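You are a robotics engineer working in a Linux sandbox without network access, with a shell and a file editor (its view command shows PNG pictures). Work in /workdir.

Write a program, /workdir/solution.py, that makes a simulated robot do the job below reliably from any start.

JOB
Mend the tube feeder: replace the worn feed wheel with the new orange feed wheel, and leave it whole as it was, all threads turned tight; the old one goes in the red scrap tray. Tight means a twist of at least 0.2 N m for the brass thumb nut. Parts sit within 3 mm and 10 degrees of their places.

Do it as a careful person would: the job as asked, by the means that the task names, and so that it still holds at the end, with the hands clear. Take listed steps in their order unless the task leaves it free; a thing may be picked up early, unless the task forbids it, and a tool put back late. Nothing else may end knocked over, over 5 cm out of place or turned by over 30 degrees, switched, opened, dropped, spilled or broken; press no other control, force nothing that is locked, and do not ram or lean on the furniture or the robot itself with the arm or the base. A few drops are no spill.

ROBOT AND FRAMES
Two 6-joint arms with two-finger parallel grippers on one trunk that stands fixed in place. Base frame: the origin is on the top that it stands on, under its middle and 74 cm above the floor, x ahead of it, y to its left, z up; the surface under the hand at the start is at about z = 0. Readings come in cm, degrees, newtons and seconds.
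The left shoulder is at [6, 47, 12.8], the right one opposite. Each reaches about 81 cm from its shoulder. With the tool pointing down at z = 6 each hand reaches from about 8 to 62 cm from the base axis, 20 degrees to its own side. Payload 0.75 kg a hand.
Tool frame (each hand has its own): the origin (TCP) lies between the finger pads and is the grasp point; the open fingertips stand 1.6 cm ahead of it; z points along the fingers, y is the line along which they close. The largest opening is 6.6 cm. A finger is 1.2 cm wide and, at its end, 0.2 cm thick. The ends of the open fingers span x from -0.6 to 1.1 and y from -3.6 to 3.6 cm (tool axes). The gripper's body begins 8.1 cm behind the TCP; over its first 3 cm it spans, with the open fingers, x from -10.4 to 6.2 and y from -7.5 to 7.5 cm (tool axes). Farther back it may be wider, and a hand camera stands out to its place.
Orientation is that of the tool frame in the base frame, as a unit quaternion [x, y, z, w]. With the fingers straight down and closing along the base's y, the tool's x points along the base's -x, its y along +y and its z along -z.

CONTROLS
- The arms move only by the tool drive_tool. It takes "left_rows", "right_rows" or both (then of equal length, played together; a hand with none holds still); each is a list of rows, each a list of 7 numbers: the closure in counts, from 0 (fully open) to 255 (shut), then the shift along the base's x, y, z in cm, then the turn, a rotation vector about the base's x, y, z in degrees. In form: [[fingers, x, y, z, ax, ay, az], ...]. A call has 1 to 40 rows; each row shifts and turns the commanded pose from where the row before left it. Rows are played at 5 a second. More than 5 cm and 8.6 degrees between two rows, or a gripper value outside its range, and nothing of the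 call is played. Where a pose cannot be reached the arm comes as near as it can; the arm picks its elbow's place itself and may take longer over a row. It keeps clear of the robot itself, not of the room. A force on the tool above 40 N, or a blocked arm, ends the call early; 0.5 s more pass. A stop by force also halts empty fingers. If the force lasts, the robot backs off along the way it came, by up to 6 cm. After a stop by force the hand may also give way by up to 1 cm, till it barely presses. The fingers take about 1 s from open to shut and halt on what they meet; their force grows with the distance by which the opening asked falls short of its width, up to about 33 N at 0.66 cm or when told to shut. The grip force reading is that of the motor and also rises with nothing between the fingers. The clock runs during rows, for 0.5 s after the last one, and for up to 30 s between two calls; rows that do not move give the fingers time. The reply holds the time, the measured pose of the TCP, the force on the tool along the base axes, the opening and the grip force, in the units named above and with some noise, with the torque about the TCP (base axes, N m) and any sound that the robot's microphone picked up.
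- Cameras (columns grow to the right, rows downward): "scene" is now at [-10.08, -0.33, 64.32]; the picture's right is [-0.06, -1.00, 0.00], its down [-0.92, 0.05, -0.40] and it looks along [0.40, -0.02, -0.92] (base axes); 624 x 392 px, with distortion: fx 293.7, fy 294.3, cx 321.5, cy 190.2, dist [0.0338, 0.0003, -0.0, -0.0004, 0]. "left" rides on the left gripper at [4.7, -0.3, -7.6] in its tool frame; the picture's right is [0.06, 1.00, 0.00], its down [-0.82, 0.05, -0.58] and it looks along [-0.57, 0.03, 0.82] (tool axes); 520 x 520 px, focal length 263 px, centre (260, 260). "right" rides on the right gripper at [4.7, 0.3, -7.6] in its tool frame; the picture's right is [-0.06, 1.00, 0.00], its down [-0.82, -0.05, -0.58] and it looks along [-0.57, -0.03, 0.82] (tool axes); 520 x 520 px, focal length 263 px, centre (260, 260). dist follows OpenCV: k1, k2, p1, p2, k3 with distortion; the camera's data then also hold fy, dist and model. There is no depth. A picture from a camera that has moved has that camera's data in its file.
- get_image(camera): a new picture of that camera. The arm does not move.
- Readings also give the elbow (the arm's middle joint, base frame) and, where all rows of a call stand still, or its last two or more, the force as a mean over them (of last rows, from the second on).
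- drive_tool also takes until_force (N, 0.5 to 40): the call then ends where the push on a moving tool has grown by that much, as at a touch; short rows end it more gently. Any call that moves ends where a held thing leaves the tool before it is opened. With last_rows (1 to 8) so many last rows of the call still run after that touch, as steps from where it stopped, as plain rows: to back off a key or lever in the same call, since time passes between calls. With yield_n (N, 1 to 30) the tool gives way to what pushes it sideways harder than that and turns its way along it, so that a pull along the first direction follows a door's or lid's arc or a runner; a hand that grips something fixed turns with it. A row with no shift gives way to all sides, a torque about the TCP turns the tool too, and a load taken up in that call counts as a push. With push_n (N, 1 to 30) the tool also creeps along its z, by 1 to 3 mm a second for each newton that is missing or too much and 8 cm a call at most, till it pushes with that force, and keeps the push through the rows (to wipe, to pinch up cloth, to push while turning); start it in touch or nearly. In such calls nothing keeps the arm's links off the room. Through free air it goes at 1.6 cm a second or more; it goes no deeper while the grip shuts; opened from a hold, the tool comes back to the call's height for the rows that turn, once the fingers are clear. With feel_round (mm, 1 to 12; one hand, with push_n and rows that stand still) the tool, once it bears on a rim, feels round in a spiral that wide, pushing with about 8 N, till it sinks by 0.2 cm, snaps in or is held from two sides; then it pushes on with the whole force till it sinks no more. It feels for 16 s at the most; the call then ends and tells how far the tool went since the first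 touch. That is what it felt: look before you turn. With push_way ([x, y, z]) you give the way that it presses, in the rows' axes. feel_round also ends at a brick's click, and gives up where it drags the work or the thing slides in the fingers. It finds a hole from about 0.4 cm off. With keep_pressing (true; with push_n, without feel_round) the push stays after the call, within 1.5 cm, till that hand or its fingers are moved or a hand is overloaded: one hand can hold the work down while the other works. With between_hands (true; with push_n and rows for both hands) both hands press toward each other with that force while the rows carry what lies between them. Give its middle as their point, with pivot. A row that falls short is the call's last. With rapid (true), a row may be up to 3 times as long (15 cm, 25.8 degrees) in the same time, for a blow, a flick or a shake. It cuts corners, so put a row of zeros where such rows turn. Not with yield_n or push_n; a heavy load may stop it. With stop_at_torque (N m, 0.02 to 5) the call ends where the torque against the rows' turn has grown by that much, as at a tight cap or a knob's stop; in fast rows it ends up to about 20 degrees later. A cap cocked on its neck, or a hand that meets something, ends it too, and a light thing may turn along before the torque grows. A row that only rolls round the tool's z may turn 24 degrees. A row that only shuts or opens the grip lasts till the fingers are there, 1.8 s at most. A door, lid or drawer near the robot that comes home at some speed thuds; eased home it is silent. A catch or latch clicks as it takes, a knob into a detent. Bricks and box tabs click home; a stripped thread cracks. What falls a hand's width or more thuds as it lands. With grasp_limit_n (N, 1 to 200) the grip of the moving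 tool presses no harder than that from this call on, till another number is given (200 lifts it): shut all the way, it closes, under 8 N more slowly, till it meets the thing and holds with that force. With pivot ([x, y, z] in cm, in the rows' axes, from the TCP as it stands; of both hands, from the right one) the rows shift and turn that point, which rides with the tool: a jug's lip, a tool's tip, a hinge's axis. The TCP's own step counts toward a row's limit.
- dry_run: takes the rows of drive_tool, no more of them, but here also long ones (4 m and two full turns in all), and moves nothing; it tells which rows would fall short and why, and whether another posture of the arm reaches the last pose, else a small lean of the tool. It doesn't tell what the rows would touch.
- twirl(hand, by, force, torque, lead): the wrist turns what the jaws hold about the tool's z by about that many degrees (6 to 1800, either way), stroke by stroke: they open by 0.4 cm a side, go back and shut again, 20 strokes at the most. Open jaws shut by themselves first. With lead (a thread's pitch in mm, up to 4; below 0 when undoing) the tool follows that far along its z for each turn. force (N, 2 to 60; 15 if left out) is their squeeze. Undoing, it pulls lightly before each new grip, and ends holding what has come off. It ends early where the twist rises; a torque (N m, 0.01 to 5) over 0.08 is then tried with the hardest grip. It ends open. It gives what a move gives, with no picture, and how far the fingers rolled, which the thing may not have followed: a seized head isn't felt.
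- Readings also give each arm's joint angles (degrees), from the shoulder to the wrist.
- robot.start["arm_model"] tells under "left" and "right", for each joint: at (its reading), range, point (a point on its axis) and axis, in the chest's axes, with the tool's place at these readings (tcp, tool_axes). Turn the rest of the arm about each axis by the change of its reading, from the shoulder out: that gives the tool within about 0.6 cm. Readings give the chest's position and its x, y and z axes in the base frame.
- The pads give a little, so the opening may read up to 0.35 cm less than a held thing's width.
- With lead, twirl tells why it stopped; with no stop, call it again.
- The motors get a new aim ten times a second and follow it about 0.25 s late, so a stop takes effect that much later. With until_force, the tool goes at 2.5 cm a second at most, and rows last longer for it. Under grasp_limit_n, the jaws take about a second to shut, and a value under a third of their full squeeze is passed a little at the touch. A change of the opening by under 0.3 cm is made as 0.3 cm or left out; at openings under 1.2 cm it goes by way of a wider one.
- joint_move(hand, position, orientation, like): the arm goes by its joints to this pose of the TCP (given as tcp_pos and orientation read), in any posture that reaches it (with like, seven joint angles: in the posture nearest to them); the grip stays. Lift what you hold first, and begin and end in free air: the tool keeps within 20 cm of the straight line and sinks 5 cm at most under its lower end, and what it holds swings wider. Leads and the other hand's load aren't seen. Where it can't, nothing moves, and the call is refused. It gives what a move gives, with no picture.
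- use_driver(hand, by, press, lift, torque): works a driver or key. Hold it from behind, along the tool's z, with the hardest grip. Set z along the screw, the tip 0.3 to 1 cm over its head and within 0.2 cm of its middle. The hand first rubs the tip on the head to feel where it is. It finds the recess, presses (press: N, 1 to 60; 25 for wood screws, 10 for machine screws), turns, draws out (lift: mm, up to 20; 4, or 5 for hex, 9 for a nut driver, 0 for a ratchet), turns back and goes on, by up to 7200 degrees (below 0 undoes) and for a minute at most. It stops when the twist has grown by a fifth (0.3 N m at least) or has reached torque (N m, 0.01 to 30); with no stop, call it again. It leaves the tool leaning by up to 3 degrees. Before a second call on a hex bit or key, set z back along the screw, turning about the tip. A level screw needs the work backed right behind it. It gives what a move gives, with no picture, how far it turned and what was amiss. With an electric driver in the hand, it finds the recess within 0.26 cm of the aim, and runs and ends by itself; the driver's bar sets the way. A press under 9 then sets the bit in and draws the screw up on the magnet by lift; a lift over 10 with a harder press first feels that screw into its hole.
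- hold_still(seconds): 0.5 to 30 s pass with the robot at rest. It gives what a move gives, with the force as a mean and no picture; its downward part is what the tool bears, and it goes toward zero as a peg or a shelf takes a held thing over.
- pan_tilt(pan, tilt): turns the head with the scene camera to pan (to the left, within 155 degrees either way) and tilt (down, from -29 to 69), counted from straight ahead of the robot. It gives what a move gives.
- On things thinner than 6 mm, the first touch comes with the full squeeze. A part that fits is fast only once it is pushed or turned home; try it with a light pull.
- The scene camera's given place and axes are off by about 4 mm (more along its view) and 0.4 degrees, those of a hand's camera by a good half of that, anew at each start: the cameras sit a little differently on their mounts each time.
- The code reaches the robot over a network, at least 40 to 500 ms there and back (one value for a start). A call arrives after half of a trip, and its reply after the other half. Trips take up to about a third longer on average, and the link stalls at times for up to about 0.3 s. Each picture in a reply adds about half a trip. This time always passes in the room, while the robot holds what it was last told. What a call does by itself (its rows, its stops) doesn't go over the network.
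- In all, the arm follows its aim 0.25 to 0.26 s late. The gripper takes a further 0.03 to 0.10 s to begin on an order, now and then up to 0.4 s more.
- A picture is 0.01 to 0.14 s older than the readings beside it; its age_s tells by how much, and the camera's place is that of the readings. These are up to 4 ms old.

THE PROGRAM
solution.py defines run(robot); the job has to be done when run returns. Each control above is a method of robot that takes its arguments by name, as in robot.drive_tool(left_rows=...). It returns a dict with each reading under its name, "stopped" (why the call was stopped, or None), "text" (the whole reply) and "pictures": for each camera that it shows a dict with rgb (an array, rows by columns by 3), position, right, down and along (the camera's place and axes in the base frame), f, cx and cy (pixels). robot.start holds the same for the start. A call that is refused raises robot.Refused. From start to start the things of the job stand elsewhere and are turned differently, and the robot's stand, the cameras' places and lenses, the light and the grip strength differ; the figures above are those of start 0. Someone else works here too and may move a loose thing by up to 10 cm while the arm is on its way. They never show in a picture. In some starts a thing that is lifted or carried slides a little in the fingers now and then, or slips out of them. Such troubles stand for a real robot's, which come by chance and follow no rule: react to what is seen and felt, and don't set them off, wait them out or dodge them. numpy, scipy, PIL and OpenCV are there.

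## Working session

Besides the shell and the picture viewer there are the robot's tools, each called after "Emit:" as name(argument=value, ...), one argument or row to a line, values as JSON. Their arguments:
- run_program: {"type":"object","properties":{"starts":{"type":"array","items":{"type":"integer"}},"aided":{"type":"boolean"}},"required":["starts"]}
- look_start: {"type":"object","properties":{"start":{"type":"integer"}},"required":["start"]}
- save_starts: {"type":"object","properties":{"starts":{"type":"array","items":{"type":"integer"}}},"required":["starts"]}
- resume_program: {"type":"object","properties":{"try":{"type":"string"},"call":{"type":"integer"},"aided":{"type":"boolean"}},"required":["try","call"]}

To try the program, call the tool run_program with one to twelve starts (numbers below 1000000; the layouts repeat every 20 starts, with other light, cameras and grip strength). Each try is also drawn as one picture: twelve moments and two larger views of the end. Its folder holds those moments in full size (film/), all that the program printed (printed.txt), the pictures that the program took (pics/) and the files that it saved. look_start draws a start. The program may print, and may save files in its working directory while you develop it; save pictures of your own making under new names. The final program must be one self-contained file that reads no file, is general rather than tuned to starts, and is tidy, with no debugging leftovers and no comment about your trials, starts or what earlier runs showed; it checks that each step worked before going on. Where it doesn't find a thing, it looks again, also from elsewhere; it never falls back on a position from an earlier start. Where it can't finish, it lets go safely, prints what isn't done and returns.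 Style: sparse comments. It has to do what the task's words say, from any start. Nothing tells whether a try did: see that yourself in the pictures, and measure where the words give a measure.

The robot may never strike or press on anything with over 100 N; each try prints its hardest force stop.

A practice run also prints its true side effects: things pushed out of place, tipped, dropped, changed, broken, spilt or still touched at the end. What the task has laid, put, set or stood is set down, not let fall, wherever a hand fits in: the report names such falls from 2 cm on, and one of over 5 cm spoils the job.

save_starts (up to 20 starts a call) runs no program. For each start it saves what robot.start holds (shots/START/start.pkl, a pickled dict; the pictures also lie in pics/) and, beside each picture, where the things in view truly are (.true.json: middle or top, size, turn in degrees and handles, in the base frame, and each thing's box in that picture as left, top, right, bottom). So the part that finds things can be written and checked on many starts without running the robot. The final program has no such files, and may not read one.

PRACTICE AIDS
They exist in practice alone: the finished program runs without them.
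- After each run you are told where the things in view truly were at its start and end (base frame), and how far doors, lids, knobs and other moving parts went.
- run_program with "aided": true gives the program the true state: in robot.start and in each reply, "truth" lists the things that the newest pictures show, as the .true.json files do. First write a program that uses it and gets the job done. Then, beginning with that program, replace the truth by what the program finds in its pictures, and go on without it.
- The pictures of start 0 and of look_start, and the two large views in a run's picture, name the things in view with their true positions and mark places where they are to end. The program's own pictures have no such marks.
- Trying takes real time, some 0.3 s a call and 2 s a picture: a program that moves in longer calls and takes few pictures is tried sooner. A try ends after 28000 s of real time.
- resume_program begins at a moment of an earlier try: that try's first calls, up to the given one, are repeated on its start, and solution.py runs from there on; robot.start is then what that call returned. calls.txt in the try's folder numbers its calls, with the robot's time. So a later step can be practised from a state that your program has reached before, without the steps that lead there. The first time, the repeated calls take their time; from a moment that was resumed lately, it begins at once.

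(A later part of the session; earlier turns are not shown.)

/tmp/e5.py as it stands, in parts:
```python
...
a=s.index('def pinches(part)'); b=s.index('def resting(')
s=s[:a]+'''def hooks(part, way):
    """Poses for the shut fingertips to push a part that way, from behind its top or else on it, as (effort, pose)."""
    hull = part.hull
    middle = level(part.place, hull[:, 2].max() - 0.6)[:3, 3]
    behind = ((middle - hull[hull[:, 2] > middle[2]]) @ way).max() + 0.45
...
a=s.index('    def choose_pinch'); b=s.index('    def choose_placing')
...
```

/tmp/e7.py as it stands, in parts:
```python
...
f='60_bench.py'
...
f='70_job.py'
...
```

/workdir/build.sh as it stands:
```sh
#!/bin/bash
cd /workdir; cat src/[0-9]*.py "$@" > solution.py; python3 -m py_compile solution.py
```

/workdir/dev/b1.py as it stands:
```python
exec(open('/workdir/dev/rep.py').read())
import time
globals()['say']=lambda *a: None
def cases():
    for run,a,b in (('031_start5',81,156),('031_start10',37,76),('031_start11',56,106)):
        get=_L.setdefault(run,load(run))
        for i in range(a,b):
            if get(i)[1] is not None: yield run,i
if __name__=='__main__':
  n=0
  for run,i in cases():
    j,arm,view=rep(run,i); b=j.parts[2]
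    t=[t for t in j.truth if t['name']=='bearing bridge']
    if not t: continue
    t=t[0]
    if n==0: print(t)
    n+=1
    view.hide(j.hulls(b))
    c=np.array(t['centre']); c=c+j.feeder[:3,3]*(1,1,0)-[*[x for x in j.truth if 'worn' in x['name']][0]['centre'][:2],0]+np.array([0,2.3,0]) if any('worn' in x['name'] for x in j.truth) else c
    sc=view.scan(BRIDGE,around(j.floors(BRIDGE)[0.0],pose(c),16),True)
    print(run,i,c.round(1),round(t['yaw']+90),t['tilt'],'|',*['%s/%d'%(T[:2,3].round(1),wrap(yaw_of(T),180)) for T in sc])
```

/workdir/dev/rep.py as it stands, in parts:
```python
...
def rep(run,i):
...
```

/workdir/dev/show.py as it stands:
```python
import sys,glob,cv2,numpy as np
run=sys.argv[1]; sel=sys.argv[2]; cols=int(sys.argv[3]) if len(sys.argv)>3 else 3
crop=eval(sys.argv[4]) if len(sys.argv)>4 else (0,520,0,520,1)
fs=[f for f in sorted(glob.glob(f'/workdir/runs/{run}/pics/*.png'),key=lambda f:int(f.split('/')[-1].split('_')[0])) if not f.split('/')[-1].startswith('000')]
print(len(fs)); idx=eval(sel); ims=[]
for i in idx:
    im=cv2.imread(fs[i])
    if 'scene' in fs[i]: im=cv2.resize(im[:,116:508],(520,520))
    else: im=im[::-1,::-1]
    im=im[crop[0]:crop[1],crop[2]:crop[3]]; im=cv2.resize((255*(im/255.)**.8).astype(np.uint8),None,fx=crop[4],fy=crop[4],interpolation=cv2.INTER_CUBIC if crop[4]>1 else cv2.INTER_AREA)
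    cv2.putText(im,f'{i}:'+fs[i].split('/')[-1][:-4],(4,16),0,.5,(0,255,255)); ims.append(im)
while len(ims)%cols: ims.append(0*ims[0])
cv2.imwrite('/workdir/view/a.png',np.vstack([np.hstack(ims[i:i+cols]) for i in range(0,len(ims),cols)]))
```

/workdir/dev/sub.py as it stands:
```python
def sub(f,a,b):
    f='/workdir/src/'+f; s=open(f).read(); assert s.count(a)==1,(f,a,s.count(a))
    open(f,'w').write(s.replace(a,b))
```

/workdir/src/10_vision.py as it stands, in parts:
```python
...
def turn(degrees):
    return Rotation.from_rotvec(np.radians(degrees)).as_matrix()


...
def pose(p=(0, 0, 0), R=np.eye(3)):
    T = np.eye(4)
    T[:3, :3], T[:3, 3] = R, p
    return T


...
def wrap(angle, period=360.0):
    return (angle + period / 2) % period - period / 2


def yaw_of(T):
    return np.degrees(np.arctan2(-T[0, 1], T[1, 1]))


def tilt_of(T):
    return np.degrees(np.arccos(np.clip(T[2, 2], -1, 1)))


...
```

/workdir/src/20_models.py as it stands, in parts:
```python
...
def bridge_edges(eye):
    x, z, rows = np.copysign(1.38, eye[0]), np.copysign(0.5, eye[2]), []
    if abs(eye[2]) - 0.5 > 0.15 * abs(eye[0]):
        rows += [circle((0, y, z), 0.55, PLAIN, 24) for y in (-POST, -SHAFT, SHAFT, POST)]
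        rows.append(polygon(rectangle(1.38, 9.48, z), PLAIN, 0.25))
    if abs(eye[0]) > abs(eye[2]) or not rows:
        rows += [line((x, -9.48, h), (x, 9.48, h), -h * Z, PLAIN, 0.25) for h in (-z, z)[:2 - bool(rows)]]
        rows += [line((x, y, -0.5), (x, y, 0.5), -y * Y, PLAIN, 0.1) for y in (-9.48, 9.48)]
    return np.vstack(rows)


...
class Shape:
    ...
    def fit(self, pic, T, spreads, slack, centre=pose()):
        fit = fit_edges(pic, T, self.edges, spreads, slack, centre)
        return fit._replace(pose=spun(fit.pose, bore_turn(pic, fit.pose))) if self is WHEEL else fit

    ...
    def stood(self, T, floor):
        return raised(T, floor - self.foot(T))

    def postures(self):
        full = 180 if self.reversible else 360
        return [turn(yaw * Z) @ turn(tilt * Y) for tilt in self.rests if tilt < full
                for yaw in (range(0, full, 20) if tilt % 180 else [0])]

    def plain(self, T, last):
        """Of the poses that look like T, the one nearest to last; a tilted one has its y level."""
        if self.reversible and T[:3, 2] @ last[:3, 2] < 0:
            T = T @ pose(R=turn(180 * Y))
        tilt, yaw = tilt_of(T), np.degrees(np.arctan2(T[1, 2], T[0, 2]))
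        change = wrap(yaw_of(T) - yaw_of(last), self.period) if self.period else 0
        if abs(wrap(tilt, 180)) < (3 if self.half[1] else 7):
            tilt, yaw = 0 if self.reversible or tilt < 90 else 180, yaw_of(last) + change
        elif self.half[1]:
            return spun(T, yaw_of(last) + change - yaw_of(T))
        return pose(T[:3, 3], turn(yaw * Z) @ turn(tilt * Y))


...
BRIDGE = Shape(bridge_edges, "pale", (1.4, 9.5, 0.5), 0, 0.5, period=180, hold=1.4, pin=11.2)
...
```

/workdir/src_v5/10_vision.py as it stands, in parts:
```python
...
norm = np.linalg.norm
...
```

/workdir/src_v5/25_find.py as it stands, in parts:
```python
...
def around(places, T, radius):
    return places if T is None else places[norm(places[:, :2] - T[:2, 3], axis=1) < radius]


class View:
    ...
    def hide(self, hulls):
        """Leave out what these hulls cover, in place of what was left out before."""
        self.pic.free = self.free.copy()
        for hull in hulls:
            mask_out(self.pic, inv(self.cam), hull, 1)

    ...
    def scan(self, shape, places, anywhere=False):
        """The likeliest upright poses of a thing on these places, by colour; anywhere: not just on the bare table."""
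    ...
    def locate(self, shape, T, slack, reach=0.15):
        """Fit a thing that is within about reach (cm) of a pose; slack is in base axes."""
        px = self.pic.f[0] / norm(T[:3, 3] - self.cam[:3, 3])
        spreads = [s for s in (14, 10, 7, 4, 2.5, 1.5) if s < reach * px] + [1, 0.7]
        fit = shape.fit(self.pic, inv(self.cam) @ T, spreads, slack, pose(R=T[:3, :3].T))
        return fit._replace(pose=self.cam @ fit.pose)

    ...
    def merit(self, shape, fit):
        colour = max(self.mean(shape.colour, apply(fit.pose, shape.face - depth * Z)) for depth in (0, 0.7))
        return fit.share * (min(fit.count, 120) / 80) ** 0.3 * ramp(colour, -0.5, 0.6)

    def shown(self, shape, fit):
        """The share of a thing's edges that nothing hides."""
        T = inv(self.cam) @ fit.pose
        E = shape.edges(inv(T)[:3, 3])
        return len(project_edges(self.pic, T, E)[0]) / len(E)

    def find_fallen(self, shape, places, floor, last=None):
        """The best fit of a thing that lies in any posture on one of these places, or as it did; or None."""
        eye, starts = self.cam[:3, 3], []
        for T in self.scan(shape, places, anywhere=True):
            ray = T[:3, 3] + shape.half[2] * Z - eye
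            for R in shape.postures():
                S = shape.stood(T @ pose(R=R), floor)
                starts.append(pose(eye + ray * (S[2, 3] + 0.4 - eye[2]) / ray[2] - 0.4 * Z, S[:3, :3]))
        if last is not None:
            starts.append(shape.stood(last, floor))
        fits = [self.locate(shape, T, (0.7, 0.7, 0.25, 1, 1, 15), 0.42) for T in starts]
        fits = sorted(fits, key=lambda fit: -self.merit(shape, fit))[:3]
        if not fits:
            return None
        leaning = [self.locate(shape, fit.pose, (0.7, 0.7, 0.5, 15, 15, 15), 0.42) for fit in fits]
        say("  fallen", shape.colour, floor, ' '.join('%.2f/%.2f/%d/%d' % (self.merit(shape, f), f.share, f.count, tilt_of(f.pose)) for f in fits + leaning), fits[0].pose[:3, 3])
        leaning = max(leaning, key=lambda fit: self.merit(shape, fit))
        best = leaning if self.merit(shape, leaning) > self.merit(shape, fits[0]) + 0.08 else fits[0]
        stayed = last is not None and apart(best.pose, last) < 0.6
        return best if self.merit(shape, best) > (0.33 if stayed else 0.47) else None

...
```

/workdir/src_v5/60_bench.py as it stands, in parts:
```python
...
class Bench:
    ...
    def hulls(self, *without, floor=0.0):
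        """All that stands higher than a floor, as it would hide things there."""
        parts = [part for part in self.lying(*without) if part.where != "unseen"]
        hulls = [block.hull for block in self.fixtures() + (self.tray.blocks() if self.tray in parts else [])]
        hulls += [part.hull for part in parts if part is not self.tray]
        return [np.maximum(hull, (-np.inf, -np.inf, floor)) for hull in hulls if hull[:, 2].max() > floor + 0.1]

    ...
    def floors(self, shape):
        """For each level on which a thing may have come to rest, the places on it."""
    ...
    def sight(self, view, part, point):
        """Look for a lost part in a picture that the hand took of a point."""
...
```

```bash
cd /workdir && ./build.sh dev/rec.py && cp solution.py /tmp/devbuild.py; cat dev/tray1.py | head -30; time python3 dev/b1.py 2>&1 | head -60; cp final_v5.py solution.py
```

```text
exec(open('/workdir/dev/dv.py').read())
def load(run):
    log,views=pickle.load(open(f'/workdir/runs/{run}/log.pkl','rb'))
    fs=[f for f in sorted(glob.glob(f'/workdir/runs/{run}/pics/*.png'),key=lambda f:int(f.split('/')[-1].split('_')[0])) if not f.split('/')[-1].startswith('000')]
    ims=[l for l in log if l[0]=='get_image']
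    def get(i):
        n,k,o,p=ims[i]; d=dict(p[k['camera']]); d['rgb']=cv2.imread(fs[i])[...,::-1]
        return Picture(d),views.get(i),o
    return get
if __name__=='__main__':
  out=[]
  for run,idx in (('010_start1',(45,46,47)),('010_start18',(53,54,55))):
    get=load(run)
    for i in idx:
        pic,v,o=get(i); mask_fingers(pic,v['mount'],v['width'])
        t=[t for t in o['truth'] if t['name']=='red scrap tray'][0]; 
        if i==idx[0]: print(t)
        for n,w,pl,h in v['parts']:
            if n==v['held']: mask_out(pic,inv(v['mount'])@h,WORN.hull,3)
        view=View(pic,v['tool']@v['mount'])
        T=pose(t['centre'])
        fit=view.fit(tray_edges,T,(1,1,.25,1,1,10),(14,10,7,4,2.5,1.5,1,.7))
        print(i,fit.share,fit.count,gap_between(T,fit.pose))
        out.append(draw(pic,inv(view.cam)@fit.pose,tray_edges(None),1))
  sheet(out,3)
{'name': 'bearing bridge', 'centre': [18.3, -13.1, 1.5], 'size': [19.0, 2.8, 1.0], 'yaw': -79.0, 'tilt': 60, 'foot_top_z': [0.0, 2.9]}
031_start5 82 [ 18.3 -13.3   1.5] 11 60 | [ 19.4 -21.8]/10 [ 18.8 -18.8]/10 [ 18.2 -12.8]/15
031_start5 83 [ 18.3 -13.3   1.5] 11 60 |
031_start5 84 [ 18.3 -13.3   1.5] 11 60 | [17.  -7.4]/10 [ 17.6 -11. ]/10 [ 18.6 -13.4]/10 [ 19.4 -15.2]/10
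031_start5 85 [ 18.3 -13.3   1.5] 11 60 | [17.  -9.8]/5 [16.4 -5.3]/10 [16.7 -7.1]/10 [ 15.8 -11.6]/-5
031_start5 86 [ 18.3 -13.3   1.5] 11 60 | [16.4 -5. ]/10 [16.4 -8. ]/-15
031_start5 87 [ 18.3 -13.3   1.5] 11 60 |
031_start5 88 [ 18.3 -13.3   1.5] 11 60 | [ 20.  -20.6]/10 [ 21.2 -18.8]/-70 [23.  -9.2]/-35
031_start5 89 [ 18.3 -13.3   1.5] 11 60 |
031_start5 90 [ 18.3 -13.3   1.5] 11 60 |
031_start5 91 [ 18.3 -13.3   1.5] 11 60 |
031_start5 92 [ 18.3 -13.3   1.5] 11 60 |
031_start5 96 [ 18.3 -13.3   1.5] 11 60 | [ 22.4 -25.4]/15 [ 19.4 -12.8]/10 [18.2 -7.1]/10 [ 21.2 -20.9]/15
031_start5 97 [ 18.3 -13.3   1.5] 11 60 | [ 18.8 -17.3]/10 [ 19.4 -26. ]/-5 [ 19.4 -23.6]/-5 [ 19.4 -20. ]/10
031_start5 98 [ 18.3 -13.3   1.5] 11 60 |
031_start5 99 [ 18.3 -13.3   1.5] 11 60 |
031_start5 100 [ 18.3 -13.3   1.5] 11 60 | [ 17.  -12.8]/-10
031_start5 102 [ 18.3 -13.3   1.5] 11 60 | [ 23.6 -16.4]/85
031_start5 103 [ 18.3 -13.3   1.5] 11 60 | [ 18.2 -16.7]/15 [ 20.  -21.8]/20 [ 18.8 -18.8]/15 [ 17.9 -22.1]/-25
031_start5 104 [ 18.3 -13.3   1.5] 11 60 | [ 17.  -12.8]/-10
031_start5 107 [ 18.3 -13.3   1.5] 11 60 | [ 18.8 -18.8]/10 [ 19.4 -22.4]/10 [ 18.2 -12.8]/15 [ 20.6 -20. ]/-45
031_start5 108 [ 18.3 -13.3   1.5] 11 60 | [ 17.  -12.8]/-10 [ 20.6 -16.7]/30 [ 18.8 -15.8]/70 [ 24.3 -16.6]/85
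031_start5 111 [ 18.3 -13.3   1.5] 11 60 | [ 18.8 -18.5]/10 [ 19.4 -22.1]/10 [ 18.2 -14. ]/10 [ 17.6 -11. ]/10
031_start5 112 [ 18.3 -13.3   1.5] 11 60 | [ 20.  -17.6]/15 [ 18.2 -15.2]/75
031_start5 115 [ 18.3 -13.3   1.5] 11 60 | [ 18.8 -18.8]/10 [ 19.4 -22.1]/10 [ 18.2 -13.1]/15 [ 20.6 -20.6]/5
031_start5 116 [ 18.3 -13.3   1.5] 11 60 | [ 21.8 -17. ]/75 [ 18.2 -15.2]/75
031_start5 119 [ 18.3 -13.3   1.5] 11 60 | [ 18.8 -18.8]/10 [ 19.4 -22.1]/10 [ 18.2 -12.8]/15 [ 20.6 -20.3]/5
031_start5 120 [ 18.3 -13.3   1.5] 11 60 | [ 18.8 -16.4]/75 [ 23.6 -16.4]/-85 [ 17.6 -14.6]/75
031_start5 123 [ 18.3 -13.3   1.5] 11 60 | [ 19.4 -22.4]/10 [ 18.8 -18.8]/10 [ 18.2 -13.1]/15 [ 20.6 -20.3]/5
031_start5 124 [ 18.3 -13.3   1.5] 11 60 | [ 18.2 -15.2]/75 [ 24.3 -16.6]/85 [ 20.3 -16.7]/30
031_start5 127 [ 18.3 -13.3   1.5] 11 60 | [ 18.8 -18.8]/10 [ 19.4 -22.1]/10 [ 18.2 -12.8]/15 [ 20.6 -20.3]/15
031_start5 128 [ 18.3 -13.3   1.5] 11 60 | [ 18.8 -15.2]/10 [ 21.2 -17.6]/25
031_start5 131 [ 18.3 -13.3   1.5] 11 60 | [ 18.8 -18.8]/10 [ 19.4 -22.1]/10 [ 18.2 -14. ]/10 [ 20.6 -20.6]/-25
031_start5 132 [ 18.3 -13.3   1.5] 11 60 | [ 21.8 -17. ]/75 [ 18.8 -15.8]/75
031_start5 135 [ 18.3 -13.3   1.5] 11 60 | [ 18.8 -18.8]/10 [ 19.4 -22.1]/10 [ 18.2 -13.1]/15 [ 20.6 -20.3]/5
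031_start5 136 [ 18.3 -13.3   1.5] 11 60 | [ 18.8 -15.2]/10 [ 21.2 -16.7]/75
031_start5 139 [ 18.3 -13.3   1.5] 11 60 | [ 18.8 -19.1]/10 [ 19.4 -22.1]/10 [ 18.2 -13.1]/15 [ 20.6 -20.3]/15
031_start5 140 [ 18.3 -13.3   1.5] 11 60 | [ 18.2 -15.2]/75 [ 20.3 -16.7]/30
031_start5 143 [ 18.3 -13.3   1.5] 11 60 | [ 18.8 -19.1]/10 [ 19.4 -22.1]/10 [ 18.2 -13.1]/15 [ 20.6 -20. ]/15
031_start5 144 [ 18.3 -13.3   1.5] 11 60 | [ 23.6 -16.4]/-85 [ 20.6 -18.2]/50 [ 18.2 -15.5]/80
031_start5 147 [ 18.3 -13.3   1.5] 11 60 | [ 18.8 -19.1]/10 [ 19.4 -22.1]/10 [ 18.2 -13.4]/15 [ 20.6 -20.6]/20
031_start5 148 [ 18.3 -13.3   1.5] 11 60 |
031_start5 149 [ 18.3 -13.3   1.5] 11 60 | [ 17.6 -14.6]/75
031_start5 150 [ 18.3 -13.3   1.5] 11 60 | [17.  -9.8]/5 [16.4 -4.7]/5 [17.  -7.4]/5 [ 15.8 -11.6]/-5
031_start5 151 [ 18.3 -13.3   1.5] 11 60 | [16.4 -4.7]/10
031_start5 152 [ 18.3 -13.3   1.5] 11 60 |
031_start5 153 [ 18.3 -13.3   1.5] 11 60 | [ 20.  -20.9]/10 [ 21.2 -19.4]/-65 [17.  -6.8]/15 [ 18.8 -16.4]/20
031_start5 154 [ 18.3 -13.3   1.5] 11 60 |
031_start5 155 [ 18.3 -13.3   1.5] 11 60 | [ 17.6 -12.2]/30 [ 19.4 -14.9]/30 [18.2 -9.8]/0 [ 20.6 -17.6]/25
031_start10 38 [36.7  0.7  3.3] -22 18 | [35.   1.6]/-35 [33.8 -0.2]/-35 [36.8  3.8]/-30 [38.9  7.3]/-30
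031_start10 39 [36.7  0.7  3.3] -22 18 | [34.7  1.9]/-35 [36.2  4. ]/-35 [38.3  6.7]/-40 [40.4  9.4]/-40
031_start10 40 [36.7  0.7  3.3] -22 18 | [38.6  0.4]/-15 [39.2  2.8]/-10 [38. -2.]/-15 [39.8  5.5]/-10
031_start10 41 [36.7  0.7  3.3] -22 18 | [37.   1.2]/-20 [38.2  4.2]/-20 [39.2  6.7]/-20 [35.6 -2. ]/-25
031_start10 44 [36.7  0.7  3.3] -22 18 | [35.6  1.6]/-30 [34.4 -1.4]/-25 [36.8  4. ]/-35 [39.2  7.6]/-30
031_start10 45 [36.7  0.7  3.3] -22 18 | [39.5  4.3]/-15 [40.4  8.2]/-15 [38.   3.4]/-25 [38.6 -8. ]/-60
031_start10 46 [36.7  0.7  3.3] -22 18 | [38.6  0.4]/-10 [39.2  2.8]/-20 [38. -2.]/-15 [40.1  6.1]/-20
031_start10 47 [36.8  0.7  3.4] -23 18 | [38.6  0.4]/-10 [40.1  7.9]/-15 [39.2  4. ]/-10 [39.8  9.4]/-10
031_start10 48 [36.7  0.7  3.3] -22 18 | [37.4 -1.4]/0 [41.   5.8]/-40 [37.4  1. ]/0 [37.4  3.4]/0
031_start10 51 [36.7  0.7  3.3] -22 18 | [36.2  1. ]/-25 [37.4  4. ]/-25 [38.9  6.4]/-30 [40.7  9.1]/-35
031_start10 53 [36.7  0.7  3.3] -22 18 | [36.2 -2. ]/-20 [40.4  6.4]/-35 [37.4  1. ]/5 [39.2  4.6]/-35
real	0m21.089s
user	0m20.694s
sys	0m0.586s
```

```bash
cd /workdir && python3 dev/show.py 031_start5 "[81,82,83,84]" 4 && cp view/a.png view/b5.png && python3 dev/show.py 031_start10 "[37,38,39,40]" 4 && cp view/a.png view/b10.png && python3 dev/show.py 031_start11 "[56,57,58,59]" 4 && cp view/a.png view/b11.png && python3 -c "
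import cv2,numpy as np
ims=[cv2.imread(f'/workdir/view/b{n}.png') for n in (5,10,11)]
cv2.imwrite('/workdir/view/a.png',cv2.resize(np.vstack(ims),None,fx=0.75,fy=0.75,interpolation=cv2.INTER_AREA))"
```

```text
156
76
106
```

View /workdir/view/a.png

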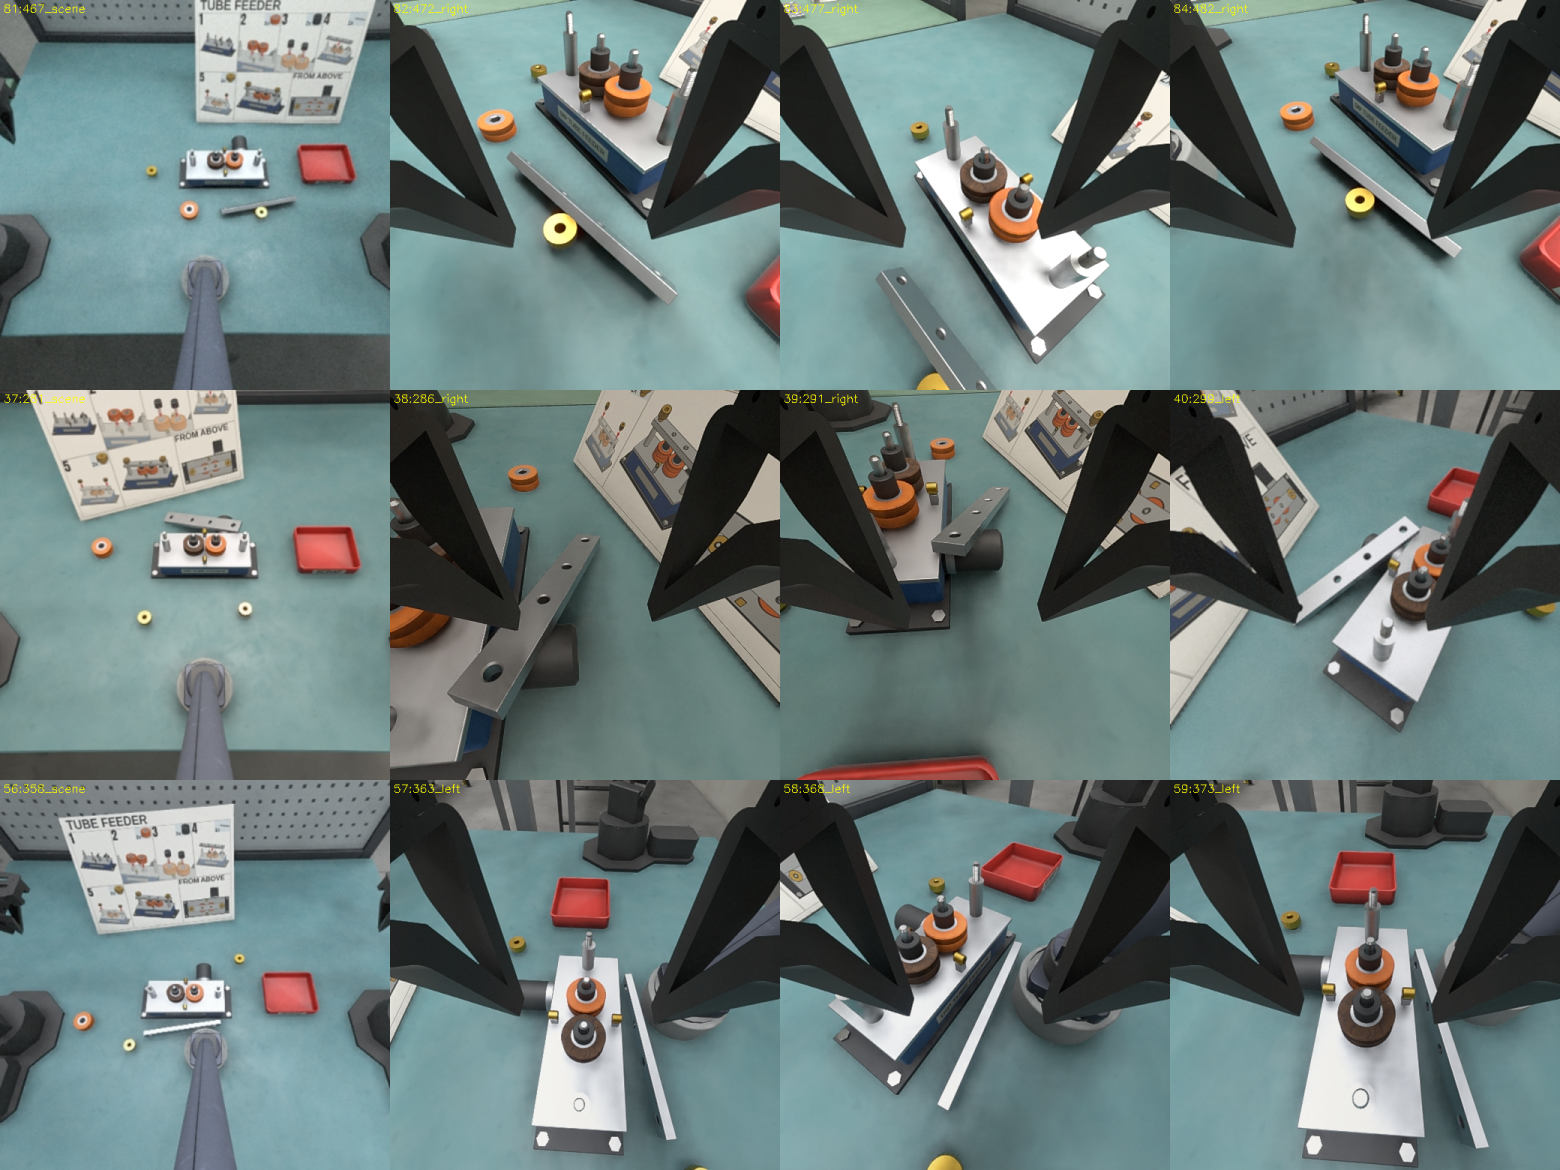

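```bash
cd /workdir && cat dev/t_check.py | head -50; cat dev/dv.py; for r in 5 10 11; do grep -n "DROP" runs/031_start$r/log.txt | tail -1; done; head -5 runs/031_start5/calls.txt; ls runs/031_start5
```

```text
def mend(self):
    R = self.robot
    self.get_ready()
    for part in self.parts[:2]:
        arm, held = self.choose_grasp(part, "table")
        home = self.home(part); middle = arm.bearing(home[:3, 3])
        def nut():
            R.get_image(camera=arm.side)
            return [(t['centre'][2], round(t['yaw'])) for t in R.truth if 'nut' in t['name'] and abs(t['centre'][1] - home[1, 3]) < 2]
        self.go_to(arm, raised(home, headroom(part, "feeder")) @ inv(held), NUT_GAP)
        self.track(arm)
        arm.settle(upright(home[:3, 3] + 1.25 * Z, arm.yaw), 0.15, 0.2); self.track(arm)
        print(part.name, "before", nut())
        for stroke in range(3):
            arm.send(arm.jaw_rows(NUT_GAP) + arm.roll_rows(NUT_GAP, middle + 48 - arm.yaw))
            self.track(arm)
            arm.settle(upright(home[:3, 3] + 1.05 * Z, arm.yaw), 0.1)
            arm.send(arm.roll_rows(NUT_GAP, -8)); free = arm.twist
            arm.jaws(0); out = []
            for _ in range(6):
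                arm.send(arm.roll_rows(0, -5) + arm.jaw_rows(0) * 2); out.append((round(arm.twist - free, 2), nut()[0][1]))
            print("  free", round(free, 2), out)
        arm.jaws(NUT_GAP); arm.glide(arm.within(raised(arm.tool, 2.5)), step=0.8)
    self.park(*self.arms)
Job.mend = mend; Job.report = lambda self: None
_init = REC.__init__
def init(self, robot):
    _init(self, robot)
    if "arm_model" not in self.start:
        self.start = {**pickle.load(open('/workdir/shots/18/start.pkl', 'rb')), **self.start}
REC.__init__ = init
import glob, pickle, sys, json
VERB=[True]
def say(*a):
    if VERB[0]: print(*a)
def TRUTH(): return ''
def CLOCK(): return ''
for f in sorted(glob.glob('/workdir/src/[0-7]*.py')): exec(compile(open(f).read(), f, 'exec'))
np.set_printoptions(precision=2, suppress=True, linewidth=170)
def draw(pic, T, E, scale=2, im=None, col=(0,255,0), gamma=.8):
    if im is None:
        im=cv2.resize((255*(pic.rgb/255.)**gamma).astype(np.uint8),None,fx=scale,fy=scale,interpolation=cv2.INTER_CUBIC)
    E,uv,n=project_edges(pic,T,E)
    if len(E)==0: return im
    off,st=match_edges(pic,E,uv,n,.7)
    for p,o,s in zip(uv,off,st):
        q=np.rint((p+.5)*scale-.5).astype(int)
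        c=col if s>.3 and abs(o)<.8 else (255,0,255)
        cv2.rectangle(im,(q[0],q[1]),(q[0]+1,q[1]+1),c,-1)
    return im
def sheet(ims, cols, path='/workdir/view/a.png'):
    ims=list(ims)
    while len(ims)%cols: ims.append(np.zeros_like(ims[0]))
    cv2.imwrite(path, np.vstack([np.hstack(ims[i:i+cols]) for i in range(0,len(ims),cols)])[...,::-1])
def tool_of(o,side): return pose(o[side+'_tcp_pos'],Rotation.from_quat(o[side+'_orientation']).as_matrix())
655:[418 p79] DROP [-13.3 -11.    5.5]
243:[238 p35] DROP [ 7.  -9.7 13.5]
459:[312 p54] DROP [-0.1  0.  12.7]
1 3.9 s drive_tool
2 6.8 s drive_tool
3 8.3 s pan_tilt
4 8.5 s get_image
5 10.8 s get_image
calls.txt
film
film.png
log.pkl
log.txt
pics
printed.txt
solution.py
```

```bash
cd /workdir && python3 - <<'E'
exec(open('/workdir/dev/sub.py').read())
sub('25_find.py','''        if last is not None:
            starts.append(shape.stood(last, floor))
        fits = [self.locate(shape, T, (0.7, 0.7, 0.25, 1, 1, 15), 0.42) for T in starts]
''','''        if last is not None:
            starts.append(shape.stood(last, floor))
        fits = [self.locate(shape, T, (0.7, 0.7, 0.25, 1, 1, 15), 0.42) for T in starts]
''')
E
cat > dev/b2.py <<'E'
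exec(open('/workdir/dev/b1.py').read().split("if __name__")[0])
def slants(self, T, floor):
    eye = self.cam[:3, 3]
    ray = T[:3, 3] + 0.5*Z - eye
    for roll, pitch in ((0, 0), (0, 0.2), (0, -0.2), (0, 0.38), (0, -0.38), (55, 0), (-55, 0), (90, 0)):
        y = T[:3, 1] + pitch * ray / ray[2]
        y /= norm(y); x = np.cross(y, Z); x/=norm(x)
        S = BRIDGE.stood(pose(R=np.c_[x, y, np.cross(x, y)] @ turn(roll * Y)), floor)
        for along in np.arange(-4, 4.1, 1.0):
            r = ray + along * T[:3, 1]
            yield pose(eye + r * (S[2, 3] + 0.4 - eye[2]) / r[2] - 0.4*Z, S[:3, :3])
if __name__=='__main__':
  for run,i in list(cases())[::2]:
    j,arm,view=rep(run,i); b=j.parts[2]
    t=[t for t in j.truth if t['name']=='bearing bridge']
    if not t: continue
    t=t[0]
    view.hide(j.hulls(b))
    c=np.array(t['centre'])
    t0=time.time()
    sc=view.scan(BRIDGE,around(j.floors(BRIDGE)[0.0],pose(c),16),True)
    st=[S for T in sc for S in slants(view,T,0)]
    fits=[view.locate(BRIDGE,S,(1,1,0.4,6,6,6),0.6) for S in st]
    fits=sorted(fits,key=lambda f:-view.merit(BRIDGE,f))[:4]
    fits=[view.locate(BRIDGE,f.pose,(1,1,0.5,15,15,15),0.42) for f in fits]
    fits=sorted(fits,key=lambda f:-view.merit(BRIDGE,f))[:2]
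    print(run,i,c,round(t['yaw']+90),t['tilt'],'%.1fs'%(time.time()-t0),'|',*['%.2f %.2f %d sh%.2f %s/%d/%d |'%(view.merit(BRIDGE,f),f.share,f.count,view.shown(BRIDGE,f),(f.pose[:3,3]-c).round(1),wrap(yaw_of(f.pose),180),tilt_of(f.pose)) for f in fits])
E
python3 dev/b2.py
```

```text
031_start5 82 [ 18.3 -13.1   1.5] 11 60 7.1s | 0.79 0.70 248 sh0.98 [ 0.1  1.  -1.2]/11/57 | 0.78 0.69 245 sh0.98 [ 0.4 -0.5 -1.2]/12/57 |
031_start5 84 [ 18.3 -13.1   1.5] 11 60 7.7s | 1.01 0.89 135 sh0.89 [-0.2 -0.2  0.4]/10/58 | 1.01 0.89 135 sh0.89 [-0.2 -0.2  0.4]/10/58 |
031_start5 86 [ 18.3 -13.1   1.5] 11 60 2.7s | 0.38 0.44 78 sh0.67 [-2.2 10.2 -0.2]/9/60 | 0.38 0.44 78 sh0.67 [-2.2 10.2 -0.2]/9/59 |
031_start5 88 [ 18.3 -13.1   1.5] 11 60 4.7s | 0.64 0.59 147 sh0.69 [ 0.7 -2.8 -0. ]/10/72 | 0.60 0.56 141 sh0.69 [ 1.  -4.  -0.1]/10/72 |
031_start5 90 [ 18.3 -13.1   1.5] 11 60 0.0s |
031_start5 92 [ 18.3 -13.1   1.5] 11 60 0.0s |
031_start5 97 [ 18.3 -13.1   1.5] 11 60 3.2s | 0.45 0.53 46 sh0.32 [ 0.3 -4.   1. ]/2/11 | 0.42 0.47 53 sh0.43 [-0.1 -0.6 -0.1]/11/59 |
031_start5 99 [ 18.3 -13.1   1.5] 11 60 0.0s |
031_start5 102 [ 18.3 -13.1   1.5] 11 60 1.1s | 0.05 0.20 12 sh0.24 [ 2.9 -2.8 -0. ]/89/48 | 0.04 0.12 12 sh0.36 [ 2.8 -2.5  0.9]/85/8 |
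031_start5 104 [ 18.3 -13.1   1.5] 11 60 1.6s | 0.09 0.20 36 sh0.50 [-0.8  0.  -0.1]/-5/67 | 0.08 0.19 33 sh0.48 [-0.8 -0.6 -0.2]/-1/63 |
031_start5 108 [ 18.3 -13.1   1.5] 11 60 4.7s | 0.09 0.17 29 sh0.47 [ 2.5 -4.5 -0.2]/27/61 | 0.09 0.17 30 sh0.49 [ 2.8 -4.9 -0.1]/26/58 |
031_start5 112 [ 18.3 -13.1   1.5] 11 60 2.2s | 0.25 0.43 42 sh0.58 [ 0.5 -1.7  0. ]/11/91 | 0.25 0.47 72 sh0.43 [ 1.7 -5.6  0.1]/10/52 |
031_start5 116 [ 18.3 -13.1   1.5] 11 60 2.2s | 0.05 0.12 16 sh0.46 [ 2.6 -2.9 -0.9]/80/2 | 0.04 0.12 15 sh0.45 [ 2.7 -2.6  1. ]/78/14 |
031_start5 120 [ 18.3 -13.1   1.5] 11 60 3.1s | 0.04 0.15 16 sh0.37 [ 8.6 -1.7  0.8]/-77/21 | 0.03 0.11 11 sh0.28 [-2.8 -1.2 -0. ]/81/51 |
031_start5 124 [ 18.3 -13.1   1.5] 11 60 5.6s | 0.11 0.23 28 sh0.34 [ 2.9 -6.4 -0.1]/25/61 | 0.10 0.19 32 sh0.48 [ 2.  -4.3 -0.1]/25/56 |
031_start5 128 [ 18.3 -13.1   1.5] 11 60 4.7s | 0.56 0.56 112 sh0.55 [ 0.5 -1.7 -0.1]/10/70 | 0.55 0.54 131 sh0.68 [-0.1  1.1  0.1]/11/70 |
031_start5 132 [ 18.3 -13.1   1.5] 11 60 4.7s | 0.06 0.19 19 sh0.25 [ 3.4 -2.4 -0.2]/86/55 | 0.04 0.16 14 sh0.34 [-1.9 -2.1 -0.9]/77/1 |
031_start5 136 [ 18.3 -13.1   1.5] 11 60 4.6s | 0.56 0.56 113 sh0.56 [ 0.5 -1.7 -0.1]/10/70 | 0.53 0.53 129 sh0.67 [-0.1  1.3  0.1]/11/70 |
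031_start5 140 [ 18.3 -13.1   1.5] 11 60 4.5s | 0.11 0.23 28 sh0.34 [ 2.9 -6.4 -0.1]/25/61 | 0.10 0.19 33 sh0.48 [ 2.  -4.3 -0. ]/25/55 |
031_start5 144 [ 18.3 -13.1   1.5] 11 60 6.7s | 0.07 0.20 12 sh0.36 [ 4.2 -6.1 -0.1]/52/89 | 0.06 0.15 20 sh0.36 [ 4.2 -6.1 -0. ]/53/56 |
031_start5 148 [ 18.3 -13.1   1.5] 11 60 0.1s |
031_start5 150 [ 18.3 -13.1   1.5] 11 60 8.4s | 0.51 0.59 50 sh0.32 [-0.4  0.4 -0.9]/10/10 | 0.48 0.56 47 sh0.31 [0.3 1.9 0.6]/7/5 |
031_start5 152 [ 18.3 -13.1   1.5] 11 60 0.0s |
031_start5 154 [ 18.3 -13.1   1.5] 11 60 0.0s |
031_start10 38 [36.4  0.7  3.3] -22 18 6.3s | 0.78 0.69 128 sh0.69 [0.4 0.  0.1]/-21/18 | 0.78 0.69 128 sh0.69 [0.4 0.1 0.1]/-21/17 |
031_start10 40 [36.4  0.7  3.3] -22 18 7.6s | 0.96 0.85 131 sh0.57 [ 0.4  0.  -0. ]/-22/19 | 0.79 0.72 109 sh0.57 [-0.2  1.6  1.1]/-23/18 |
031_start10 44 [36.4  0.7  3.3] -22 18 10.7s | 0.84 0.75 139 sh0.70 [ 0.4 -0.   0.2]/-21/18 | 0.84 0.75 139 sh0.70 [0.4 0.  0.2]/-21/18 |
031_start10 46 [36.4  0.7  3.3] -22 18 6.7s | 0.97 0.86 129 sh0.56 [ 0.4 -0.1 -0.1]/-22/19 | 0.81 0.74 108 sh0.55 [-0.2  1.6  1.1]/-23/18 |
031_start10 48 [36.4  0.7  3.3] -22 18 11.3s | 0.44 0.53 44 sh0.30 [2.5 4.6 0.4]/-24/16 | 0.44 0.54 40 sh0.28 [ 0.7  0.5 -0.4]/-17/11 |
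031_start10 53 [36.4  0.7  3.3] -22 18 10.5s | 0.76 0.76 78 sh0.38 [0.5 0.2 0.6]/-23/24 | 0.73 0.73 77 sh0.39 [ 0.5  0.1 -0.1]/-22/12 |
031_start10 57 [36.6  1.1  3.3] -22 17 11.4s | 0.87 0.89 72 sh0.30 [ 4.2  9.3 -2.7]/-22/16 | 0.87 0.89 72 sh0.30 [ 4.2  9.3 -2.7]/-22/16 |
031_start10 61 [36.6  1.   3.3] -22 17 10.1s | 0.76 0.77 77 sh0.38 [ 0.4  0.2 -0.1]/-21/13 | 0.56 0.61 61 sh0.37 [ 0.7  1.2 -0.3]/-22/15 |
031_start10 65 [36.5  1.   3.3] -22 17 10.3s | 0.45 0.53 46 sh0.34 [ 1.2  2.3 -0.5]/-22/15 | 0.34 0.79 66 sh0.31 [ 2.   4.3 -1.2]/-22/15 |
031_start10 69 [36.5  0.9  3.3] -22 18 11.8s | 0.77 0.69 117 sh0.64 [0.4 0.2 0.3]/-22/17 | 0.77 0.69 117 sh0.64 [0.4 0.2 0.3]/-22/17 |
031_start10 73 [36.8  0.6  3.4] -23 18 13.0s | 0.85 0.75 128 sh0.64 [0.3 0.2 0.2]/-23/18 | 0.85 0.75 128 sh0.64 [0.3 0.2 0.2]/-23/18 |
031_start11 57 [5.7 5.8 1.4] 8 90 7.5s | 0.56 0.49 166 sh0.93 [-0.4 -0.5 -0.1]/9/53 | 0.55 0.48 168 sh0.94 [-0.4 -0.5 -0.1]/9/54 |
031_start11 59 [5.7 5.8 1.4] 8 90 7.8s | 0.68 0.63 203 sh0.88 [ 0.4 -0.4 -0.2]/9/91 | 0.49 0.51 96 sh0.52 [-1.3  9.7 -0.5]/8/90 |
031_start11 61 [5.7 5.8 1.4] 8 90 4.4s | 0.33 0.87 42 sh0.16 [-0.8  3.5  1.5]/16/20 | 0.25 0.72 33 sh0.17 [-0.8  4.1  1.4]/14/16 |
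031_start11 63 [5.7 5.8 1.4] 8 90 8.0s | 1.10 0.98 165 sh1.00 [ 0.8 -0.6  0.4]/8/79 | 1.09 0.96 161 sh1.00 [ 0.7 -0.5  0.3]/8/81 |
031_start11 65 [5.7 5.8 1.4] 8 90 0.0s |
031_start11 67 [5.7 5.8 1.4] 8 90 8.0s | 0.60 0.53 179 sh0.94 [0.7 0.1 0.1]/9/78 | 0.57 0.51 175 sh0.96 [ 0.9 -1.5  0.3]/9/79 |
031_start11 72 [5.7 5.8 1.4] 8 90 8.4s | 0.74 0.72 86 sh0.45 [ 2.1 -5.9  1.2]/11/20 | 0.69 0.67 86 sh0.48 [ 1.9 -4.3  1.5]/10/16 |
031_start11 75 [5.7 5.8 1.4] 8 90 7.2s | 0.90 0.99 57 sh0.34 [ 1.6 -1.1 -0.1]/9/89 | 0.90 0.99 57 sh0.34 [ 1.5 -1.1 -0.1]/9/90 |
031_start11 77 [5.7 5.8 1.4] 8 90 9.1s | 0.91 0.80 135 sh0.46 [1.1 0.2 0.7]/8/53 | 0.91 0.80 134 sh0.46 [1.1 0.2 0.7]/8/53 |
031_start11 79 [5.7 5.8 1.4] 8 90 6.2s | 1.00 0.89 117 sh0.37 [ 0.9 -0.4  0.1]/8/67 | 0.99 0.89 117 sh0.37 [ 0.9 -0.4  0.1]/8/67 |
031_start11 81 [5.7 5.8 1.4] 8 90 7.6s | 0.70 0.68 88 sh0.49 [ 1.9 -4.   0.9]/9/12 | 0.69 0.67 88 sh0.49 [ 1.9 -4.   0.8]/9/12 |
031_start11 84 [5.7 5.8 1.4] 8 90 11.0s | 0.52 0.51 84 sh0.45 [ 0.6 -0.5 -0.5]/7/89 | 0.51 0.51 82 sh0.45 [ 0.7 -0.5 -0.4]/7/85 |
031_start11 87 [4.9 5.8 1.4] 18 90 9.2s | 0.61 0.54 188 sh0.96 [ 0.4 -0.3 -0.2]/18/88 | 0.61 0.54 188 sh0.96 [ 0.4 -0.3 -0.2]/18/88 |
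031_start11 91 [4.9 5.8 1.4] 18 90 9.0s | 0.61 0.54 192 sh0.98 [ 0.4 -0.4 -0.3]/18/90 | 0.61 0.54 192 sh0.98 [ 0.4 -0.4 -0.3]/18/90 |
031_start11 95 [4.9 5.8 1.4] 18 90 9.8s | 0.63 0.56 195 sh0.97 [ 0.4 -0.4 -0.2]/18/88 | 0.62 0.55 194 sh0.97 [ 0.4 -0.4 -0.2]/18/88 |
031_start11 99 [4.9 5.8 1.4] 18 90 10.4s | 0.60 0.53 187 sh0.97 [ 0.4 -0.4 -0.2]/18/88 | 0.60 0.53 187 sh0.97 [ 0.4 -0.4 -0.2]/18/88 |
031_start11 103 [4.9 5.8 1.4] 18 90 10.2s | 1.13 1.00 169 sh0.98 [ 0.5 -0.4 -0.2]/18/87 | 1.12 1.00 169 sh0.98 [ 0.5 -0.4 -0.2]/18/87 |
```

```bash
cd /workdir && python3 - <<'E'
exec(open('/workdir/dev/sub.py').read())
sub('20_models.py','''    x, z, rows = np.copysign(1.38, eye[0]), np.copysign(0.5, eye[2]), []
    if abs(eye[2]) - 0.5 > 0.15 * abs(eye[0]):
''','''    """The face with the holes, and a long side where the eye sees more of that."""
    x, z, rows = np.copysign(1.38, eye[0]), np.copysign(0.5, eye[2]), []
    if abs(eye[2]) > 0.4 * abs(eye[0]):
''')
sub('20_models.py','''        if self.reversible and T[:3, 2] @ last[:3, 2] < 0:
''','''        if self.reversible and T[:3, 2] @ (Z if self.half[1] else last[:3, 2]) < 0:
''')
sub('25_find.py','''    def find_fallen(self, shape, places, floor, last=None):
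        """The best fit of a thing that lies in any posture on one of these places, or as it did; or None."""
        eye, starts = self.cam[:3, 3], []
        for T in self.scan(shape, places, anywhere=True):
            ray = T[:3, 3] + shape.half[2] * Z - eye
            for R in shape.postures():
                S = shape.stood(T @ pose(R=R), floor)
                starts.append(pose(eye + ray * (S[2, 3] + 0.4 - eye[2]) / ray[2] - 0.4 * Z, S[:3, :3]))
        if last is not None:
''','''    def in_line(self, shape, T, R, floor):
        """The pose of a thing that is turned by R on a floor and shows where it would upright at T."""
        eye, height = self.cam[:3, 3], shape.stood(pose(R=R), floor)[2, 3]
        ray = T[:3, 3] + shape.half[2] * Z - eye
        return pose(eye + ray * (height + 0.4 - eye[2]) / ray[2] - 0.4 * Z, R)

    def aslant(self, seen, floor):
        """Sound fits of the bridge with one end up, leaning or on its edge, along the lines where it was seen."""
        fits = []
        for T, (roll, rise) in product(seen, ((0, 0.2), (0, -0.2), (0, 0.38), (0, -0.38), (55, 0), (-55, 0), (90, 0))):
            ray = T[:3, 3] - self.cam[:3, 3]
            y = T[:3, 1] + rise * ray / ray[2]
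            R = turn(np.degrees([np.arctan2(-y[0], y[1])]) * Z) @ turn(np.degrees(np.arcsin(y[2] / norm(y))) * X)
            starts = [self.in_line(BRIDGE, T @ pose(along * Y), R @ turn(roll * Y), floor) for along in range(-4, 5)]
            fits += [self.locate(BRIDGE, S, (1, 1, 0.4, 6, 6, 6), 0.6) for S in starts]
        fits = sorted(fits, key=lambda fit: -self.merit(BRIDGE, fit))[:4]
        fits = [self.locate(BRIDGE, fit.pose, (1, 1, 0.5, 15, 15, 15), 0.42) for fit in fits]
        say("  aslant", floor, ' '.join('%.2f/%.2f/%d/%d' % (self.merit(BRIDGE, f), f.share, f.count, tilt_of(f.pose)) for f in fits))
        return [fit for fit in fits if fit.share > 0.65 and fit.count > 100]

    def find_fallen(self, shape, places, floor, last=None):
        """The best fit of a thing that lies in any posture on one of these places, or as it did; or None."""
        seen = self.scan(shape, places, anywhere=True)
        starts = [self.in_line(shape, T, T[:3, :3] @ R, floor) for T in seen for R in shape.postures()]
        if last is not None:
''')
sub('25_find.py','''        leaning = max(leaning, key=lambda fit: self.merit(shape, fit))
''','''        if shape is BRIDGE and max(self.merit(shape, fit) for fit in fits + leaning) < 0.7:
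            leaning += self.aslant(seen, floor)
        leaning = max(leaning, key=lambda fit: self.merit(shape, fit))
''')
E
cat > dev/b3.py <<'E'
exec(open('/workdir/dev/b1.py').read().split("if __name__")[0])
k=int(sys.argv[1])
for run,i in list(cases())[k::4]:
    j,arm,view=rep(run,i); b=j.parts[2]
    t=[t for t in j.truth if t['name']=='bearing bridge']
    if not t: continue
    t=t[0]; b.where='lost'
    c=np.array(t['centre'])
    t0=time.time()
    ok=j.sight(view,b,c)
    print(run,i,c,round(t['yaw']+90),t['tilt'],'%.1fs'%(time.time()-t0),'|',ok and '%s %s/%d/%d'%(b.floor,(b.place[:3,3]-c).round(1),wrap(yaw_of(b.place),180),tilt_of(b.place)),flush=True)
E
(python3 dev/b3.py 0 > /tmp/o0 &  python3 dev/b3.py 2 > /tmp/o1; wait); cat /tmp/o0 /tmp/o1
```

```text
031_start5 82 [ 18.3 -13.1   1.5] 11 60 17.1s | 0.0 [ 1.  -3.4 -0.3]/10/45
031_start5 86 [ 18.3 -13.1   1.5] 11 60 10.7s | False
031_start5 90 [ 18.3 -13.1   1.5] 11 60 1.8s | False
031_start5 97 [ 18.3 -13.1   1.5] 11 60 15.3s | 5.0 [ 6.3 10.4  4.1]/0/0
031_start5 102 [ 18.3 -13.1   1.5] 11 60 11.2s | False
031_start5 108 [ 18.3 -13.1   1.5] 11 60 15.5s | False
031_start5 116 [ 18.3 -13.1   1.5] 11 60 11.8s | False
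031_start5 124 [ 18.3 -13.1   1.5] 11 60 14.2s | False
031_start5 132 [ 18.3 -13.1   1.5] 11 60 13.1s | False
031_start5 140 [ 18.3 -13.1   1.5] 11 60 11.5s | False
031_start5 148 [ 18.3 -13.1   1.5] 11 60 9.3s | False
031_start5 152 [ 18.3 -13.1   1.5] 11 60 9.0s | False
031_start10 38 [36.4  0.7  3.3] -22 18 19.0s | 0.0 [ 0.4 -0.   0.2]/-21/18
031_start10 44 [36.4  0.7  3.3] -22 18 21.1s | 0.0 [ 0.4 -0.   0.2]/-21/18
031_start10 48 [36.4  0.7  3.3] -22 18 19.3s | 5.0 [-1.9 -4.9  3.7]/-15/20
031_start10 57 [36.6  1.1  3.3] -22 17 17.0s | False
031_start10 65 [36.5  1.   3.3] -22 17 15.2s | False
031_start10 73 [36.8  0.6  3.4] -23 18 17.3s | 0.0 [0.3 0.2 0.2]/-23/18
031_start11 59 [5.7 5.8 1.4] 8 90 18.3s | 0.0 [-0.9  1.3  0.2]/9/43
031_start11 63 [5.7 5.8 1.4] 8 90 15.3s | 0.0 [ 0.  -0.5  0.2]/8/69
031_start11 67 [5.7 5.8 1.4] 8 90 15.2s | 0.0 [-0.2 -0.5  0.1]/8/61
031_start11 75 [5.7 5.8 1.4] 8 90 6.9s | 0.0 [ 1.  -0.4  0.1]/8/63
031_start11 79 [5.7 5.8 1.4] 8 90 0.3s | False
031_start11 84 [5.7 5.8 1.4] 8 90 16.1s | False
031_start11 91 [4.9 5.8 1.4] 18 90 14.4s | 0.0 [ 0.6 -0.4  0.2]/18/86
031_start11 99 [4.9 5.8 1.4] 18 90 15.5s | 0.0 [ 0.6 -0.4  0.2]/18/86
031_start5 84 [ 18.3 -13.1   1.5] 11 60 15.3s | 0.0 [-0.2 -0.2  0.4]/10/58
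031_start5 88 [ 18.3 -13.1   1.5] 11 60 12.0s | False
031_start5 92 [ 18.3 -13.1   1.5] 11 60 7.0s | False
031_start5 99 [ 18.3 -13.1   1.5] 11 60 3.2s | False
031_start5 104 [ 18.3 -13.1   1.5] 11 60 9.3s | False
031_start5 112 [ 18.3 -13.1   1.5] 11 60 11.0s | False
031_start5 120 [ 18.3 -13.1   1.5] 11 60 13.1s | False
031_start5 128 [ 18.3 -13.1   1.5] 11 60 12.8s | 0.0 [-0.1 -0.2  0.2]/11/61
031_start5 136 [ 18.3 -13.1   1.5] 11 60 15.6s | 0.0 [-0.1 -0.2  0.1]/11/61
031_start5 144 [ 18.3 -13.1   1.5] 11 60 14.1s | False
031_start5 150 [ 18.3 -13.1   1.5] 11 60 14.6s | False
031_start5 154 [ 18.3 -13.1   1.5] 11 60 17.9s | 5.0 [12.9  9.7  4. ]/0/0
031_start10 40 [36.4  0.7  3.3] -22 18 15.5s | 0.0 [-0.2  1.6  1.2]/-23/18
031_start10 46 [36.4  0.7  3.3] -22 18 9.9s | 0.0 [ 2.  -0.2 -2.3]/-22/33
031_start10 53 [36.4  0.7  3.3] -22 18 19.5s | False
031_start10 61 [36.6  1.   3.3] -22 17 18.2s | False
031_start10 69 [36.5  0.9  3.3] -22 18 16.4s | 0.0 [0.4 0.2 0.2]/-22/17
031_start11 57 [5.7 5.8 1.4] 8 90 16.7s | 0.0 [-0.3 -0.5  0.2]/9/52
031_start11 61 [5.7 5.8 1.4] 8 90 13.8s | False
031_start11 65 [5.7 5.8 1.4] 8 90 5.4s | False
031_start11 72 [5.7 5.8 1.4] 8 90 13.8s | 0.0 [ 0.3 -0.6 -0.2]/8/83
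031_start11 77 [5.7 5.8 1.4] 8 90 6.7s | 0.0 [ 1.1 -0.2  0.3]/8/58
031_start11 81 [5.7 5.8 1.4] 8 90 9.7s | 5.0 [2.4 1.5 6.4]/13/13
031_start11 87 [4.9 5.8 1.4] 18 90 16.2s | 0.0 [-0.1 -0.6  0.3]/18/64
031_start11 95 [4.9 5.8 1.4] 18 90 15.3s | 0.0 [ 0.6 -0.4  0.2]/18/86
031_start11 103 [4.9 5.8 1.4] 18 90 16.2s | 0.0 [ 0.5 -0.4 -0. ]/18/85
```

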